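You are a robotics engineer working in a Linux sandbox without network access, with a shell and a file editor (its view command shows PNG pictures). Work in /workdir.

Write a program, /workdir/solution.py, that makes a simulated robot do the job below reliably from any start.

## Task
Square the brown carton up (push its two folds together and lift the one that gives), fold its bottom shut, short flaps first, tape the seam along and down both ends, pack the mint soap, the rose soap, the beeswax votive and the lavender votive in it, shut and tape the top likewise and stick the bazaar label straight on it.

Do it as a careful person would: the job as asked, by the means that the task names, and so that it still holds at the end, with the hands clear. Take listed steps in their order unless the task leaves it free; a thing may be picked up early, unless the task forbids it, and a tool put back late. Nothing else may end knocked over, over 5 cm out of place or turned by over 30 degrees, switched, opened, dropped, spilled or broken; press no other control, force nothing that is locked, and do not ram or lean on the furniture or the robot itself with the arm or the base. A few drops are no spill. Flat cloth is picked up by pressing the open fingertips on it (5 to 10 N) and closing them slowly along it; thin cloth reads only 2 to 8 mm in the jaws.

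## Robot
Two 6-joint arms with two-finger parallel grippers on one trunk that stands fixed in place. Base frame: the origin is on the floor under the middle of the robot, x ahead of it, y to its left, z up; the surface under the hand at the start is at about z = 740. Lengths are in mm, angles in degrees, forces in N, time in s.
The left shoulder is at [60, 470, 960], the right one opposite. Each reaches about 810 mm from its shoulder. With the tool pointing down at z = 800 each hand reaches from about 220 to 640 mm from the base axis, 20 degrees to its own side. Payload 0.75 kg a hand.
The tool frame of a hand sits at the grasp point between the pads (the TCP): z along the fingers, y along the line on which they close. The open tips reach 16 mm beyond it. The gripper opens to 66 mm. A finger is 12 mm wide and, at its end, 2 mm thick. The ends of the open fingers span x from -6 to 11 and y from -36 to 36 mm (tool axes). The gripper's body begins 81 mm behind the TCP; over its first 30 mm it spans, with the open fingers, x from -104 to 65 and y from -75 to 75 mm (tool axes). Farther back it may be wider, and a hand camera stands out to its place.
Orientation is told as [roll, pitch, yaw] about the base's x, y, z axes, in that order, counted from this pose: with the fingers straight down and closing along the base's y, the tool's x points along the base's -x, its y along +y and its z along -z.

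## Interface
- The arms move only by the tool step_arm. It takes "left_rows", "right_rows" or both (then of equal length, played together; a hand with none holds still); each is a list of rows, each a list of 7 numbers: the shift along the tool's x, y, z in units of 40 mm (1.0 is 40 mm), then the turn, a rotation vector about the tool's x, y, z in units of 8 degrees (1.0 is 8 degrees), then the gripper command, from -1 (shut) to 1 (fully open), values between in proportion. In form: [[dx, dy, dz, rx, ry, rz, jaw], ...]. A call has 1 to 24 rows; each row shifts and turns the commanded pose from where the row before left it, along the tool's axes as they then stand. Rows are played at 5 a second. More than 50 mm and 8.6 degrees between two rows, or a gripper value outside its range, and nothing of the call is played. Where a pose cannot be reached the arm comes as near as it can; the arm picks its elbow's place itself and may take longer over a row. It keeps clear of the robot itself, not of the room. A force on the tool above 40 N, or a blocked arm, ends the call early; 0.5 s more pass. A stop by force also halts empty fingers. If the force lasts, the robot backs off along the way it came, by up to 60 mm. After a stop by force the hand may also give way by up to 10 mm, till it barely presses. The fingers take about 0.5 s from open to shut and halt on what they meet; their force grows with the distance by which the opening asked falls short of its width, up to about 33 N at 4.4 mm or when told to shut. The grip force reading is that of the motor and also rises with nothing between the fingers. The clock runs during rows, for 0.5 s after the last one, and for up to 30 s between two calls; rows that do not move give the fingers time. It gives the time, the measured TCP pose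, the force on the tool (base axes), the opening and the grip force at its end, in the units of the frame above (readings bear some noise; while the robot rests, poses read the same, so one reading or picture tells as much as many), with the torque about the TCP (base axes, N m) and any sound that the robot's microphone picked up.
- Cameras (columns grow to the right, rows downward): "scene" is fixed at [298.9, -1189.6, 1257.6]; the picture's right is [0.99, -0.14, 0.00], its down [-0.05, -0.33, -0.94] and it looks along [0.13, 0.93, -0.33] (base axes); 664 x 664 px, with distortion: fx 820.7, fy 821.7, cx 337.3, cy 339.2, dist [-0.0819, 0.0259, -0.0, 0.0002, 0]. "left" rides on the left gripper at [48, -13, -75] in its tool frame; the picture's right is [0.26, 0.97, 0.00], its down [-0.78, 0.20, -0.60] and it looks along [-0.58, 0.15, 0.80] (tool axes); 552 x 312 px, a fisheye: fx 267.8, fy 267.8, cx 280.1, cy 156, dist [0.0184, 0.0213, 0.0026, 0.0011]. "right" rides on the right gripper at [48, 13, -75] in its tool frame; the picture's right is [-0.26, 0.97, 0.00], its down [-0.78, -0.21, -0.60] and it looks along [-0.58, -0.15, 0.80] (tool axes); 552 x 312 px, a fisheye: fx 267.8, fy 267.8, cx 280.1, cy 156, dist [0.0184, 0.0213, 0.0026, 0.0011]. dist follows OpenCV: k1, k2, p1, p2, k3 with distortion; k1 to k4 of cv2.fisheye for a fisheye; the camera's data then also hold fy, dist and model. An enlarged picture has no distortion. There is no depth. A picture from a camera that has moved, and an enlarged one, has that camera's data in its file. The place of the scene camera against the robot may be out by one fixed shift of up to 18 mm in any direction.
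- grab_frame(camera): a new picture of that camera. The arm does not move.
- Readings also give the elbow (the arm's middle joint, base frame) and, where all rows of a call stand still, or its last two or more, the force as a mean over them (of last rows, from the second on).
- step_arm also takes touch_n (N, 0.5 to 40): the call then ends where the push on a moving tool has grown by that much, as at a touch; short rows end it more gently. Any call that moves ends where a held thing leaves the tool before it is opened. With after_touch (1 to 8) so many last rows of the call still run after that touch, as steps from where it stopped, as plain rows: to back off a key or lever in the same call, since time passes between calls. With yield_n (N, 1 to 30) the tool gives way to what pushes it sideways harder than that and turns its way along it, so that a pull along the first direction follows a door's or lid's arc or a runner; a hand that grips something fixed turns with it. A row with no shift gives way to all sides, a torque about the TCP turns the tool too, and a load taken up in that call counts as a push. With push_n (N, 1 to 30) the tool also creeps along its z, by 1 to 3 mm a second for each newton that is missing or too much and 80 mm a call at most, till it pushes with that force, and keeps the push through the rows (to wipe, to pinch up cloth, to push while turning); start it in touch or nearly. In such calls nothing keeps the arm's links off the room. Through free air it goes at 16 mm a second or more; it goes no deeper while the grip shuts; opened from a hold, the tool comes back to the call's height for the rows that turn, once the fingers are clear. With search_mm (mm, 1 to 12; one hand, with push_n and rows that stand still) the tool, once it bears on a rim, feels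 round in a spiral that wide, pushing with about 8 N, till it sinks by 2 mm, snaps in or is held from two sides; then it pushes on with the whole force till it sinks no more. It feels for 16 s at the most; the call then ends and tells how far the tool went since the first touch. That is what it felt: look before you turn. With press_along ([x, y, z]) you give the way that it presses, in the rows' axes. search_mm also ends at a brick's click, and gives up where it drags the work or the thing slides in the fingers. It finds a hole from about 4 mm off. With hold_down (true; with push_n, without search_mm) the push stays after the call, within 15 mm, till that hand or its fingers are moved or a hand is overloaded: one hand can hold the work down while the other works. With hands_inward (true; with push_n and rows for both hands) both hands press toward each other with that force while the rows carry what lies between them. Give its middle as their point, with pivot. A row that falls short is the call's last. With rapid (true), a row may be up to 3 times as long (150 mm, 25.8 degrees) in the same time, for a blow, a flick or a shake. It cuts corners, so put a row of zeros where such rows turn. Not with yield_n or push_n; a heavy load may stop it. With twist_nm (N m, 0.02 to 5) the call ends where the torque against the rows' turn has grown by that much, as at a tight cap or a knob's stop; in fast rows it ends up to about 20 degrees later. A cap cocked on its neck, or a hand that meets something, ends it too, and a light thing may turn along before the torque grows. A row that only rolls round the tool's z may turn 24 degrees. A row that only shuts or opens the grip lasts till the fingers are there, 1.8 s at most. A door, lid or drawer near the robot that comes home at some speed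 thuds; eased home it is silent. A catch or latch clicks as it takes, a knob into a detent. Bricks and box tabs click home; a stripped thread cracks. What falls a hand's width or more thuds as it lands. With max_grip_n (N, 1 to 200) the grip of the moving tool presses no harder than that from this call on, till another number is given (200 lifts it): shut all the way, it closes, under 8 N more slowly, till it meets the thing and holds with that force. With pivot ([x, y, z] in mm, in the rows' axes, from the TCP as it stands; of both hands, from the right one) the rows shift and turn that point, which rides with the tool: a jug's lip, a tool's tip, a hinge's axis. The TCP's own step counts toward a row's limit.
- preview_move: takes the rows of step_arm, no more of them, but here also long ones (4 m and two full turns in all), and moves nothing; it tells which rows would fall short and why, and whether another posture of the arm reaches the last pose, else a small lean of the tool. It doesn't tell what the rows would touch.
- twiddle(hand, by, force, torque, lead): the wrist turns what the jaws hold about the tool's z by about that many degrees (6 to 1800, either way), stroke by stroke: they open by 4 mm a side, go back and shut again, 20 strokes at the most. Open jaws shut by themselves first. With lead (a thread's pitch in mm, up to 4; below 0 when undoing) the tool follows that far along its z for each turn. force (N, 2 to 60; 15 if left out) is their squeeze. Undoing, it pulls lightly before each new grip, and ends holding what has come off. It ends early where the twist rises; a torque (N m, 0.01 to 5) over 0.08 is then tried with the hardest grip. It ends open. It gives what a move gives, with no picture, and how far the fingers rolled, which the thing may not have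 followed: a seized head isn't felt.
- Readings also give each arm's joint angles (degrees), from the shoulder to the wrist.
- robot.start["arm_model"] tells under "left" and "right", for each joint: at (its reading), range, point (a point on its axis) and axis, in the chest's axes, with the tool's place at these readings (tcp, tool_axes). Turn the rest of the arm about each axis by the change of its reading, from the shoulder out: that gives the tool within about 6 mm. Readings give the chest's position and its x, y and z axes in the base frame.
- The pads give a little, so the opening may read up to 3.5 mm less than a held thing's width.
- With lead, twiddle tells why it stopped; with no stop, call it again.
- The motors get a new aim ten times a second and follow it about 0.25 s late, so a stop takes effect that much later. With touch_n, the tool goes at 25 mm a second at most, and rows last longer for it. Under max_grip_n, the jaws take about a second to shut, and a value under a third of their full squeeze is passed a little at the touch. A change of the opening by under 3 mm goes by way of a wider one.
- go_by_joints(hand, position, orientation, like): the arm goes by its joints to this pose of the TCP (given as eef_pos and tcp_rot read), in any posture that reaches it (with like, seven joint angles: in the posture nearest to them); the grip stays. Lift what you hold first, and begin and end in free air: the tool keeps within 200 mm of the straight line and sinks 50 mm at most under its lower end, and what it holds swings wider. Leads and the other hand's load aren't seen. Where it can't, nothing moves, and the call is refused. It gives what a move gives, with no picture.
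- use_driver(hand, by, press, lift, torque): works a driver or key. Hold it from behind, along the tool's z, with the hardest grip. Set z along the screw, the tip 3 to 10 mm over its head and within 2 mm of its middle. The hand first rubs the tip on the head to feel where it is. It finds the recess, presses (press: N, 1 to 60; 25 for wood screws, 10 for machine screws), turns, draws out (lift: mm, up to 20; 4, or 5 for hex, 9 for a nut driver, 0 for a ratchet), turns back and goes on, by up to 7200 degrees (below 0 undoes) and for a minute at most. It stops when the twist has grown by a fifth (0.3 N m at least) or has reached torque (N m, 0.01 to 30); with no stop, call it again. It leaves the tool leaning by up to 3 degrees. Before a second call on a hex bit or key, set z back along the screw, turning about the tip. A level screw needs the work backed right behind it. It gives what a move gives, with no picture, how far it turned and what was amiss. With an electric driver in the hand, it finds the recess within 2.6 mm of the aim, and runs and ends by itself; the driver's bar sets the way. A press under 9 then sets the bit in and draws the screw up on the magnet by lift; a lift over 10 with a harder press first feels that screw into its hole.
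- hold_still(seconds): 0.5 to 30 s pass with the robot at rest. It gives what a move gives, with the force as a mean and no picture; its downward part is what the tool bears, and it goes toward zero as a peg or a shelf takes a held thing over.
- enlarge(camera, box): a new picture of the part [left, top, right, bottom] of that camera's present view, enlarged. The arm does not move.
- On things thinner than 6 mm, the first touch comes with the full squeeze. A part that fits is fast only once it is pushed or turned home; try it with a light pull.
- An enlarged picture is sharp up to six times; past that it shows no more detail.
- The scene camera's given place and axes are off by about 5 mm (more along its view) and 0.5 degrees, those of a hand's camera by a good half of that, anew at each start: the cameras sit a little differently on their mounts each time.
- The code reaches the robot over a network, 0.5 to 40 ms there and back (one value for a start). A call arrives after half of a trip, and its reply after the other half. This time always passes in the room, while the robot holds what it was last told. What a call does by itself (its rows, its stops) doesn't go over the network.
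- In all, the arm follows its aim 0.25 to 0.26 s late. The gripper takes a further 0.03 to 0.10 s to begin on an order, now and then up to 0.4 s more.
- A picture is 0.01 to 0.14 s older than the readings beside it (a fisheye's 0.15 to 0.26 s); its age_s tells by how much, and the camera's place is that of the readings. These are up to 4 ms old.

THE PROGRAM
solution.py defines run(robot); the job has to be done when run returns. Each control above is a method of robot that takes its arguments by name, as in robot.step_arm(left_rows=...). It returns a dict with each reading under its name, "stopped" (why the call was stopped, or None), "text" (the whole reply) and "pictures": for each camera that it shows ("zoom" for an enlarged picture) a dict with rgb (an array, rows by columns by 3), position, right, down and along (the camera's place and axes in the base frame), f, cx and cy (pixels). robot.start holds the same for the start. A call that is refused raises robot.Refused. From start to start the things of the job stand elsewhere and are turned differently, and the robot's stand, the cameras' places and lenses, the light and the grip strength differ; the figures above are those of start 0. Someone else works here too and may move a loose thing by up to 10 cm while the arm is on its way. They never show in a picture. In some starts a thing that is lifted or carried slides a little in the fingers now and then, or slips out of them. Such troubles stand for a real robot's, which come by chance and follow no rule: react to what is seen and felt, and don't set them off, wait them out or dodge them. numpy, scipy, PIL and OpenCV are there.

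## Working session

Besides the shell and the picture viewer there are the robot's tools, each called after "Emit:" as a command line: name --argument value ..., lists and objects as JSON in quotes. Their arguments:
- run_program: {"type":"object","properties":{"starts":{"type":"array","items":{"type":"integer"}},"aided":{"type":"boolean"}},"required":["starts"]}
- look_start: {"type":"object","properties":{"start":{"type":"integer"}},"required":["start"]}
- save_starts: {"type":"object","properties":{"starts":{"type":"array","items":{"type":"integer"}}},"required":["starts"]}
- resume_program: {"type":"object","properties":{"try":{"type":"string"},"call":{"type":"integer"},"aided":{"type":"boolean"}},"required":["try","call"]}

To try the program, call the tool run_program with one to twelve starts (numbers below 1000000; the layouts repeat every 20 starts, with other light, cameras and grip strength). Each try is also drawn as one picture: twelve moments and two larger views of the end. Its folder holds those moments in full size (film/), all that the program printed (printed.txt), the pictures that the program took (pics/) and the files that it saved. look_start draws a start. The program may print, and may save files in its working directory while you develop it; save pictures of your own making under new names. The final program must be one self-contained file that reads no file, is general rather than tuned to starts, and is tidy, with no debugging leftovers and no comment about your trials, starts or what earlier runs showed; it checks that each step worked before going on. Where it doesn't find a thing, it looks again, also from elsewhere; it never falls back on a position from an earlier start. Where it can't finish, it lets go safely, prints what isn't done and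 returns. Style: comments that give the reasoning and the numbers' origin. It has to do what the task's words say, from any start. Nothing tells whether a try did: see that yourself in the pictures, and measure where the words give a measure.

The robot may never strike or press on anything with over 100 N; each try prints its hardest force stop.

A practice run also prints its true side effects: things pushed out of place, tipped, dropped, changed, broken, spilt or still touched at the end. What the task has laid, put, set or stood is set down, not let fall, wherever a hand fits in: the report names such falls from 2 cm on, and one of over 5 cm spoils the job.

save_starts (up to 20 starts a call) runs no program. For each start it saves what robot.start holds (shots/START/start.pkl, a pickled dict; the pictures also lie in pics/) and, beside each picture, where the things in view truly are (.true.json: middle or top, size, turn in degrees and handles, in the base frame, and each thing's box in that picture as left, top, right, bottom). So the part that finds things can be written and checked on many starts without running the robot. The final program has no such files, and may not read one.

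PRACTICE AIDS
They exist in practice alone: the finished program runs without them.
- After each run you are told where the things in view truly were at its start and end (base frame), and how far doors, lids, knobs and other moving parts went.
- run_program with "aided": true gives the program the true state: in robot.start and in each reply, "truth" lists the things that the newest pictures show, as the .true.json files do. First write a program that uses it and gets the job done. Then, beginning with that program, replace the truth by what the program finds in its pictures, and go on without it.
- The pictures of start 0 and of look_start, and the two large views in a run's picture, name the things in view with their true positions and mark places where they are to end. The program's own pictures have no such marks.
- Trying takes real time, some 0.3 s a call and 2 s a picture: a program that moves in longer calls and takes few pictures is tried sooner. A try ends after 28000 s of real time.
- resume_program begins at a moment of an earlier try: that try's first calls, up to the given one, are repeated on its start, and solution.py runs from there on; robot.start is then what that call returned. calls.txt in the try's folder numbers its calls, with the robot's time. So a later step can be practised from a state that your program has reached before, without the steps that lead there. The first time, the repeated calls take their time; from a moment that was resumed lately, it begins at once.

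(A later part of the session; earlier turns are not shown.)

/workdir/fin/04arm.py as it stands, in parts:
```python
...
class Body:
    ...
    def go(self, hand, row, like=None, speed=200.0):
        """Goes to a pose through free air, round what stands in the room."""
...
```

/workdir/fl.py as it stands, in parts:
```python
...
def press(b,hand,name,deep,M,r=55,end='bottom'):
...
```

```bash
cd /workdir
./mk.sh all.py && cat fin/04arm.py fin/05things.py
```

```text
ok


# ---------------------------------------------------------------- driving the arms

# The joints' friction and give, from readings in free air and against the table.
DEAD_BAND = vec(0.14, 0.62, 0.4, 0.2, 0.22, 0.2)      # how far a joint trails its command
SAG = vec(0, -0.8, -0.42, 0, 0, 0)                    # what the arm's own weight adds to that
STIFF = vec(72, 330, 280, 40, 80, 20)                 # N m a radian
ROW_MM, ROW_DEG = 36.0, 6.2      # a row's limits (50 mm, 8.6 degrees), less room for the lead on friction
OPEN, SHUT = 66.0, 0.0
NO_LOAD = np.zeros((0, 4))      # a load is a list of balls in the tool's frame

# A wanted pose with the jaws' opening and the force to push with; what is left out stays as it was.
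Row = namedtuple("Row", "p R jaw push q", defaults=(None,) * 5)
STAY = Row()
Plan = namedtuple("Plan", "hand way qs gap worth")


def tip_row(tip, R, jaw=None, push=None):
    return Row(tcp(tip, R), R, jaw, push)


class Errors(namedtuple("Errors", "joints shift camera tilt")):
    """How an arm truly differs from its readings: its joints' zeros, its shoulder's place and its camera's mount."""

    @classmethod
    def of(cls, x):
        return cls(*np.split(x, [6, 9, 12]))

    def true_pose(self, hand, p, R, q):
        (p0, R0), (p1, R1) = tool_pose(hand, q), tool_pose(hand, q + self.joints)
        return p + p1 - p0 + self.shift, R1 @ R0.T @ R


class Arm:
    """One arm: where it truly is (at, axes), what is wanted (p, R, q), and the command sent to get that."""

    def __init__(self, hand, reply):
        self.hand, self.errors = hand, Errors.of(np.zeros(15))
        self.bias, self.trim, self.push, self.load = SAG, np.zeros(6), NIL, NO_LOAD
        self.jaw = min(OPEN, reply[hand + "_opening"])
        self.read(reply)
        self.restart(*self.neutral())

    def read(self, reply):
        h = self.hand
        self.reading = (vec(*reply[h + "_eef_pos"]),
                        Rotation.from_euler("xyz", reply[h + "_tcp_rot"], degrees=True).as_matrix() @ DOWN,
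                        np.delete(vec(*reply[h + "_joint angles"]), 2))
        self.opening = reply[h + "_opening"]
        self.correct(self.errors)

    def correct(self, errors):
        self.errors = errors
        self.at, self.axes = errors.true_pose(self.hand, *self.reading)
        self.joints = self.reading[2] + errors.joints

    @property
    def tip(self):
        return self.at + self.axes[:, 2] * 16

    @property
    def busy(self):
        return self.push.any() or len(self.load) > 0

    def pose(self, q):
        p, R = tool_pose(self.hand, q)
        return p + self.errors.shift, R

    def posture(self, p, R, like):
        return nearest_posture(self.hand, p - self.errors.shift, R, like)

    def command(self, q, lead=0.0):
        return tool_pose(self.hand, q - self.errors.joints + self.bias + self.trim + lead)

    def present(self):
        """The posture that puts the tool where it stands; near the wrist's dead point, the joints as read."""
        found = postures(self.hand, self.at - self.errors.shift, self.axes)
        return next((q for q in found if np.abs(q - self.joints).max() < 10), self.joints)

    def neutral(self):
        """The command that would hold the tool where it stands."""
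        return self.command(self.present())

    def restart(self, p, R):
        """The command is known to be this pose; what is wanted is where the tool stands."""
        self.sent, self.push = (p, R), NIL
        self.p, self.R, self.q = self.at, self.axes, self.joints
        q = nearest_posture(self.hand, p, R, self.reading[2])
        self.lead = np.zeros(6) if q is None else np.clip((q - self.reading[2] - self.bias - self.trim) / DEAD_BAND, -1, 1)

    def resync(self, share=1.0):
        """After a move through free air, the command must be about the one that leaves the tool here.

        The rows only tell changes, so what is known of the command drifts, by a degree in a thousand calls.
        """
        (p0, R0), (p, R) = self.sent, self.command(self.present(), self.lead * DEAD_BAND)
        self.sent = p0 + (p - p0) * share, R0 @ from_rotvec(rotvec(R0.T @ R) * share)
        if share == 1:
            self.p, self.R, self.q = self.at, self.axes, self.present()

    def balls(self, jaw=None):
        return np.vstack([hand_balls(self.hand, max(self.jaw, self.opening) if jaw is None else jaw), self.load])

    def filled(self, way):
        """The way from the wanted pose on, with nothing left out."""
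        rows = [Row(self.p, self.R, self.jaw, self.push)]
        for row in way:
            rows.append(Row(*(old if new is None else new for old, new in zip(rows[-1], row))))
        return rows

    def glide(self, start, goal, jaw, speed):
        """Rows that turn all joints evenly to a posture, which also passes the wrist's dead point."""
        marks = np.linspace(0, 1, 41)
        places, axes = self.pose(start + (goal - start) * marks[:, None])
        spins = np.array([norm(rotvec(a.T @ b)) for a, b in zip(axes, axes[1:])])
        cost = np.maximum(norm(np.diff(places, axis=0)) / min(ROW_MM, speed / 5), spins / ROW_DEG)
        total = np.r_[0, np.cumsum(np.maximum(cost, np.abs(goal - start).max() / 40 / 12) + 1e-6)]
        ts = np.interp(np.linspace(0, total[-1], math.ceil(total[-1]) + 1)[1:], total, marks)
        return [Row(*self.pose(q), jaw, NIL, q) for q in start + (goal - start) * ts[:, None]]

    def steps(self, rows):
        """Each wanted row with its posture, its lead on the friction and its command."""
        last, lead, steps = self.q, self.lead, []
        for row in rows:
            q = self.posture(row.p, row.R, last) if row.q is None else row.q
            if q is None or np.abs(q - last).max() > 45:
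                raise Trouble(f"the {self.hand} arm cannot reach {np.round(row.p)} that way")
            lead = np.clip(lead + (q - last) / 0.12, -1, 1)
            # To push, each joint is told to go on by as much as it gives under that force.
            elbow, wrist, axes, _ = chain(self.hand, q)
            levers = row.p - np.array([shoulder(self.hand)] * 2 + [elbow] + [wrist] * 3)
            give = np.degrees(np.cross(axes, levers) @ row.push / 1000 / STIFF)
            steps.append((row._replace(q=q), lead, self.command(q, lead * DEAD_BAND + give)))
            last = q
        return steps

    def encode(self, steps):
        """The steps as step_arm takes them, and the commands that they come to within its limits."""
        (p0, R0), rows, commands = self.sent, [], []
        for row, _, (p, R) in steps:
            shift, spin = R0.T @ (p - p0), rotvec(R0.T @ R)
            shift, spin = shift * 49.5 / max(norm(shift), 49.5), spin * 8.5 / max(norm(spin), 8.5)
            p0, R0 = p0 + R0 @ shift, R0 @ from_rotvec(spin)
            rows.append([float(a) for a in (*shift / 40, *spin / 8, np.clip(row.jaw / 33 - 1, -1, 1))])
            commands.append((p0, R0))
        return rows, commands

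    def played(self, steps, commands, stop):
        (self.p, self.R, self.jaw, self.push, self.q), self.lead, _ = steps[-1]
        self.sent = commands[-1]
        if stop:      # the command is then the measured pose
            self.restart(*self.neutral())


class Body:
    """The robot's calls, with both arms' true poses kept in the base frame."""

    def __init__(self, robot):
        self.robot, self.room, self.heard = robot, Room(), ""
        self.arms = {hand: Arm(hand, robot.start) for hand in SIDE}
        self.left, self.right = self.arms.values()

    def call(self, name, **arguments):
        try:
            reply = getattr(self.robot, name)(**arguments)
        except self.robot.Refused as refusal:
            raise Trouble(f"a call was refused: {refusal}") from refusal
        if "left_eef_pos" in reply:
            for arm in self.arms.values():
                arm.read(reply)
        self.heard += f"{reply.get('heard') or ''} "
        return reply

    def play(self, rows, may_stop=False, **options):
        """Plays wanted rows for one hand or both. A stop is Trouble, or else its reason is returned."""
        while any(rows.values()):
            steps = {hand: self.arms[hand].steps(some)[:24] for hand, some in rows.items()}
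            coded = {hand: self.arms[hand].encode(some) for hand, some in steps.items()}
            stop = self.call("step_arm", **{hand + "_rows": coded[hand][0] for hand in rows}, **options)["stopped"]
            named = re.search(r"row (\d+)", stop or "")
            count = int(named.group(1)) if named else 24
            for hand in rows:
                self.arms[hand].played(steps[hand][:count], coded[hand][1], stop)
            # A flap that springs from between the fingers also stops the call, which is no harm.
            if stop and ("left the tool" not in stop or any(len(self.arms[hand].load) for hand in rows)):
                if may_stop:
                    return stop
                raise Trouble(f"the {' and '.join(rows)} hand was stopped: {stop}")
            rows = {hand: some[count:] for hand, some in rows.items()}
        return None

    def together(self, ways, speed=60.0, **options):
        """Moves the hands along straight legs, leg by leg in step."""
        rows = {hand: [] for hand in ways}
        ways = [self.arms[hand].filled(way) for hand, way in ways.items()]
        for legs in zip(*(zip(way, way[1:]) for way in ways)):
            spins = [rotvec(a.R.T @ b.R) for a, b in legs]
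            n = math.ceil(max(*(norm(b.p - a.p) / min(ROW_MM, speed / 5) for a, b in legs),
                              *(norm(spin) / ROW_DEG for spin in spins), 1) - 1e-6)
            for some, (a, b), spin in zip(rows.values(), legs, spins):
                some += [Row(a.p + (b.p - a.p) * t, a.R @ from_rotvec(spin * t), b.jaw, a.push + (b.push - a.push) * t)
                         for t in np.arange(1, n + 1) / n]
        return self.play(rows, **options)

    def move(self, hand, *way, **options):
        return self.together({hand: way}, **options)

    def other(self, hand):
        """The balls round the other arm."""
        arm = self.left if hand == "right" else self.right
        points, radii = arm_balls(arm.hand, arm.q, arm.balls())
        return points[0], radii

    def choose(self, hand, options, jaw=SHUT, skip=(), enough=20.0, other=None):
        """Of several (way, merit), the one that the arm follows best and with most room; None if it reaches none."""
        best, balls = None, self.arms[hand].balls(jaw)
        for way, merit in sorted(options, key=lambda option: -option[1]):
            if best and merit + enough <= best.worth:
                break
            way = self.arms[hand].filled(way)[1:] if any(row.p is None or row.R is None for row in way) else way
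            strain, qs = follow(hand, way)
            if qs is not None and not (best and merit + enough - 20 * strain <= best.worth):
                # The table's height is known well, so the hand may come 15 mm nearer to it than to other things.
                gap = min(gaps.min() + 15 * (name == "table")
                          for name, gaps in self.room.gaps(hand, qs, balls, other, skip).items())
                # A millimetre of overlap weighs three times as much as one of spare room.
                worth = merit + min(gap, enough) + 2 * min(gap, 0) - 20 * strain - norm(qs[0] - self.arms[hand].q) / 100
                if not best or worth > best.worth:
                    best = Plan(hand, way, qs, gap, worth)
        return best

    def go(self, hand, row, like=None, speed=200.0):
        """Goes to a pose through free air, round what stands in the room."""
        arm = self.arms[hand]
        jaw, arm.trim = arm.jaw if row.jaw is None else row.jaw, np.zeros(6)
        if np.abs(arm.joints - arm.q).max() > 20:      # the wrist has gone the other way round its dead point
            arm.resync()
        goal = arm.posture(row.p, row.R, arm.q if like is None else like)
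        for _ in range(3):
            balls = arm.balls(max(jaw, arm.opening))
            vias = goal is not None and self.room.route(hand, arm.q, goal, balls, self.other(hand))
            if not vias:
                raise Trouble(f"the {hand} arm finds no way to {np.round(row.p)}")
            rows = [each for a, b in zip([arm.q] + vias, vias) for each in arm.glide(a, b, jaw, speed)]
            self.play({hand: rows + rows[-1:]})
            there = norm(arm.at - row.p) < 16 and np.abs(arm.joints - goal).max() < 5
            arm.resync(0.25 if there else 1)
            if there:
                return
        raise Trouble(f"the {hand} arm stays short of {np.round(row.p)}")

    def settle(self, *hands):
        """In free air: takes out what is left between the wanted pose and the true one."""
        for _ in range(3):
            arms = [arm for arm in map(self.arms.get, hands) if norm(arm.p - arm.at) > 1.5]
            if not arms:
                return
            for arm in arms:
                error = arm.q - arm.joints
                off = np.abs(error) > 0.14
                # Only a joint that was pulled the right way and fell short needs more, and only at this place.
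                arm.trim = np.clip(arm.trim + np.where(off & (arm.lead * error > 0), error, 0), -1, 1)
                arm.lead = np.where(off, np.sign(error), arm.lead)
            self.together({arm.hand: [STAY] for arm in arms})

    def begin(self, plan, what):
        """Goes to the start of a planned way and returns that way."""
        if plan is None:
            raise Trouble(f"no way is found to {what}")
        self.go(plan.hand, plan.way[0], plan.qs[0])
        self.settle(plan.hand)
        return plan.way

    def feel(self, hand, direction, reach, step=3.0, lag=3.0):
        """Steps along a direction and tells whether the hand was held up; it is left pressing by about lag mm.

        Friction makes the force reading jump by 10 N in free air, so a touch is told by the tool falling
        behind its command instead; and as a joint may stick for one step, it has to do so twice.
        """
        arm = self.arms[hand]
        behind = [(arm.p - arm.at) @ direction] * 3
        for _ in range(math.ceil(reach / step) + 2):
            if self.move(hand, Row(arm.p + direction * step), may_stop=True):
                return True
            behind.append((arm.p - arm.at) @ direction)
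            excess = behind[-1] - np.median(behind[-5:-2])
            if excess > max(lag, 1.3 * step) and min(np.diff(behind[-3:])) > 0.5 * step:
                self.move(hand, Row(arm.p - direction * (excess - lag)))
                return True
        return False

    def look(self, hand):
        arm = self.arms[hand]
        view = View(self.call("grab_frame", camera=hand)["pictures"][hand], hand, *arm.reading).corrected(arm.errors)
        for each in self.arms.values():
            points, radii = arm_balls(each.hand, each.joints, hand_balls(each.hand, each.opening))
            view.hide(points[0], radii)
        return view


# ---------------------------------------------------------------- the things, as measured in pictures

LONG, WIDE, FLAP, BOARD = 220.0, 150.0, 75.0, 3.4      # the carton's inside, its flaps' length, its board
HINGES = 47.3, 50.7      # from the middle of a wall to the creases of a short and of a long flap


class Carton:
    """The carton as a tube with x along its long walls and z toward the end that is being worked.

    Sides 0 and 2 face +x and -x and have the short flaps. skew is the angle between the walls;
    folds are the angles of that end's flaps, inward from straight, and then those of the far end's.
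    """

    def __init__(self, p, R, skew=90.0, folds=(0,) * 8):
        self.p, self.R, self.skew, self.folds = p, R, skew, vec(*folds)

    @classmethod
    def lying(cls, x, y, yaw, skew):
        """On a long wall, whose left crease is at x, y, with the bottom flaps toward the robot."""
        u = heading(yaw)
        middle = vec(x, y, TABLE_Z + BOARD) + u * LONG / 2 + (u * cosd(skew) + Z * sind(skew)) * WIDE / 2
        return cls(middle, np.column_stack([u, Z, np.cross(u, Z)]), skew)

    @classmethod
    def standing(cls, x, y, yaw, skew, *folds):
        """On the edges of its far flaps while those are open, else on its shut bottom."""
        rise = BOARD / 2 if folds[5] > 45 else FLAP * cosd(folds[5])
        return cls(vec(x, y, TABLE_Z + rise + HINGES[1]), turn(Z, yaw), skew, folds)

    @property
    def yaw(self):
        return azimuth(self.R[:, 0])

    @property
    def stands(self):
        return self.R[2, 2] > 0.9

    def out(self, k):
        return self.R @ heading(90 * k + (0 if k % 2 else self.skew - 90))

    def wall(self, k):
        to_wall = heading(self.skew) * WIDE if k % 2 else X * LONG
        return self.p + self.R @ to_wall / 2 * (1 if k < 2 else -1) + self.out(k) * BOARD / 2

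    def hinge(self, k):
        return self.wall(k) + self.R[:, 2] * HINGES[k % 2]

    def by_hinge(self, k, inward, up, along=0.0):
        """A point by a standing carton's crease; along is counterclockwise, seen from above."""
        return self.hinge(k) - self.out(k) * inward + Z * up + np.cross(Z, self.out(k)) * along

    def on_flap(self, k, fold, r, along=0.0):
        return self.by_hinge(k, r * sind(fold), r * cosd(fold), along)

    @property
    def top(self):
        """The middle of the seam, once the flaps are shut."""
        return self.p + Z * (HINGES[1] + BOARD / 2)

    def sides(self):
        """Each side's wall, its flap at the worked end and its far flap."""
        sides = []
        for k in range(4):
            R = np.column_stack([self.out(k), np.cross(self.R[:, 2], self.out(k)), self.R[:, 2]])
            width = LONG if k % 2 else WIDE
            sides.append([Box(self.wall(k), R, vec(BOARD / 2, width / 2 + 1, HINGES[k % 2]))])
            for end, fold in ((1, self.folds[k]), (-1, self.folds[k + 4])):
                axes = R @ turn(Y, -end * fold)
                middle = self.wall(k) + (R[:, 2] * HINGES[k % 2] + axes[:, 2] * FLAP / 2) * end
                sides[-1].append(Box(middle, axes, vec(BOARD, width - 3, FLAP) / 2))
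        return sides

    def boxes(self):
        return [box for side in self.sides() for box in side]


# A loose thing: its coloured parts, the boxes that it fills, and the turn after which it looks the same.
Kind = namedtuple("Kind", "parts solid period")


def soap(colour):
    """70 long, 46 wide and 26 high, with a paper band round its middle."""
    ends = [block((0, y, 753), 0, (44, 20, 25)) for y in (-24.5, 24.5)]
    return Kind([(colour, ends, [block((0, 0, 753), 0, (47, 28, 27))])], [block((0, 0, 753), 0, (46, 70, 26))], 180)


def votive(colour):
    """48 across and 36 high, with a paper band below its top 10."""
    top, band = block((0, 0, 771), 0, (48, 48, 10), True), block((0, 0, 753), 0, (48, 48, 25), True)
    return Kind([(colour, [top], [band])], [block((0, 0, 758), 0, (48, 48, 36), True)], 0)


def tape_gun():
    """On its side; x runs along the handle to the roller."""
    handle, roll = block((-90.7, -17.3, 769), 0, (125.5, 22, 34)), block((36, 9, 768), 0, (107, 107, 50), True)
    nose = block((105, -35, 769), 0, (97, 55, 58))
    return Kind([("red", [handle], [roll, block((-15, -17, 760), 0, (30, 40, 50))]), ("tape", [roll], [handle, nose])],
                [handle, block((36, 9, 769), 0, (110, 110, 58), True), nose], 360)


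def feeder():
    """x runs along the label, which stands out over the feeder's near edge."""
    label, case = block((0, 0, 815), 0, (114, 76, 0.6)), block((26, 0, 777), 0, (118, 120, 74))
    return Kind([("white", [label], []), ("black", [case], [label])], [label, case], 360)


FLAT = Carton.lying(-185, 0, 0, 2.0).boxes()      # the folded board keeps its walls 2 degrees apart
GOODS = {"beeswax votive": votive("yellow"), "lavender votive": votive("violet"),
         "mint soap": soap("green"), "rose soap": soap("pink")}
KINDS = {"flat carton": Kind([("card", FLAT, [])], FLAT, 180), "tape gun": tape_gun(), "label": feeder(), **GOODS}


def at_place(boxes, place):
    """Boxes given about the origin, moved to a place: x, y, yaw and, unless it is on the table, a rise."""
    return moved(boxes, level(place, sum(place[3:])), turn(Z, place[2]))


def seen_parts(views, places, names, walls=()):
    """The named things' coloured parts in each view, with whatever may hide them, as fit takes them."""
    solids = {name: at_place(KINDS[name].solid, place) for name, place in places.items() if name != "flat carton"}
    parts = [(colour, at_place(boxes, places[name]), at_place(screens, places[name]) + list(walls)
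              + [box for other in solids if other != name for box in solids[other]])
             for name in names for colour, boxes, screens in KINDS[name].parts]
    return [(view, *part) for view in views for part in parts]


def seek(views, name, near=None):
    """(score, place) of a thing by the maps of the table; yaws are told as they lie ahead of the robot."""
    kind = KINDS[name]
    first = -180 if name == "flat carton" else -90      # the carton's x points to the robot's right
    score, *place = search(views, kind.parts, range(first, first + max(kind.period, 1), 10), near)
    return score, vec(*place)


# How far an arm's joints, shoulder, camera and camera tilt may well be off.
ERROR_SPREAD = [1.5, 0.7, 0.7, 3, 2, 3] + [4] * 3 + [2.5] * 3 + [0.4] * 3


def calibrate(views, places, errors, reaches):
    """Both arms' errors and the things' places, such that all views agree."""
    def unpack(x):
        return (dict(zip(places, x[30:].reshape(-1, 3))),
                dict(zip(SIDE, map(Errors.of, x[:30].reshape(2, -1)))))

    def model(x):
        places, errors = unpack(x)
        return seen_parts([view.corrected(errors[view.hand]) for view in views], places, places)

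    found = fit(model, np.r_[np.zeros(30), *places.values()], ERROR_SPREAD * 2 + [25, 25, 12] * len(places), reaches,
                np.r_[*errors["left"], *errors["right"], *places.values()])
    return *unpack(found.x), found.share


def table_edges(views):
    """The x of the table's near edge and the y of its left one: where its grey sets in most steeply."""
    match, seen = chart(views, "table", TABLE_Z)
    xs, ys = CELLS[:, 0, 0], CELLS[0, :, 1]
    rise = cv2.blur(np.diff(match, axis=0) * seen[1:] * seen[:-1], (1, 3))[:, np.abs(ys + 220) < 350].mean(1)
    fall = cv2.blur(-np.diff(match, axis=1) * seen[:, 1:] * seen[:, :-1], (3, 1))[np.abs(xs - 500) < 150].mean(0)
    return xs[np.argmax(rise * (xs[1:] < 400))] + CELL / 2, ys[np.argmax(fall * (ys[1:] > 50))] + CELL / 2
```

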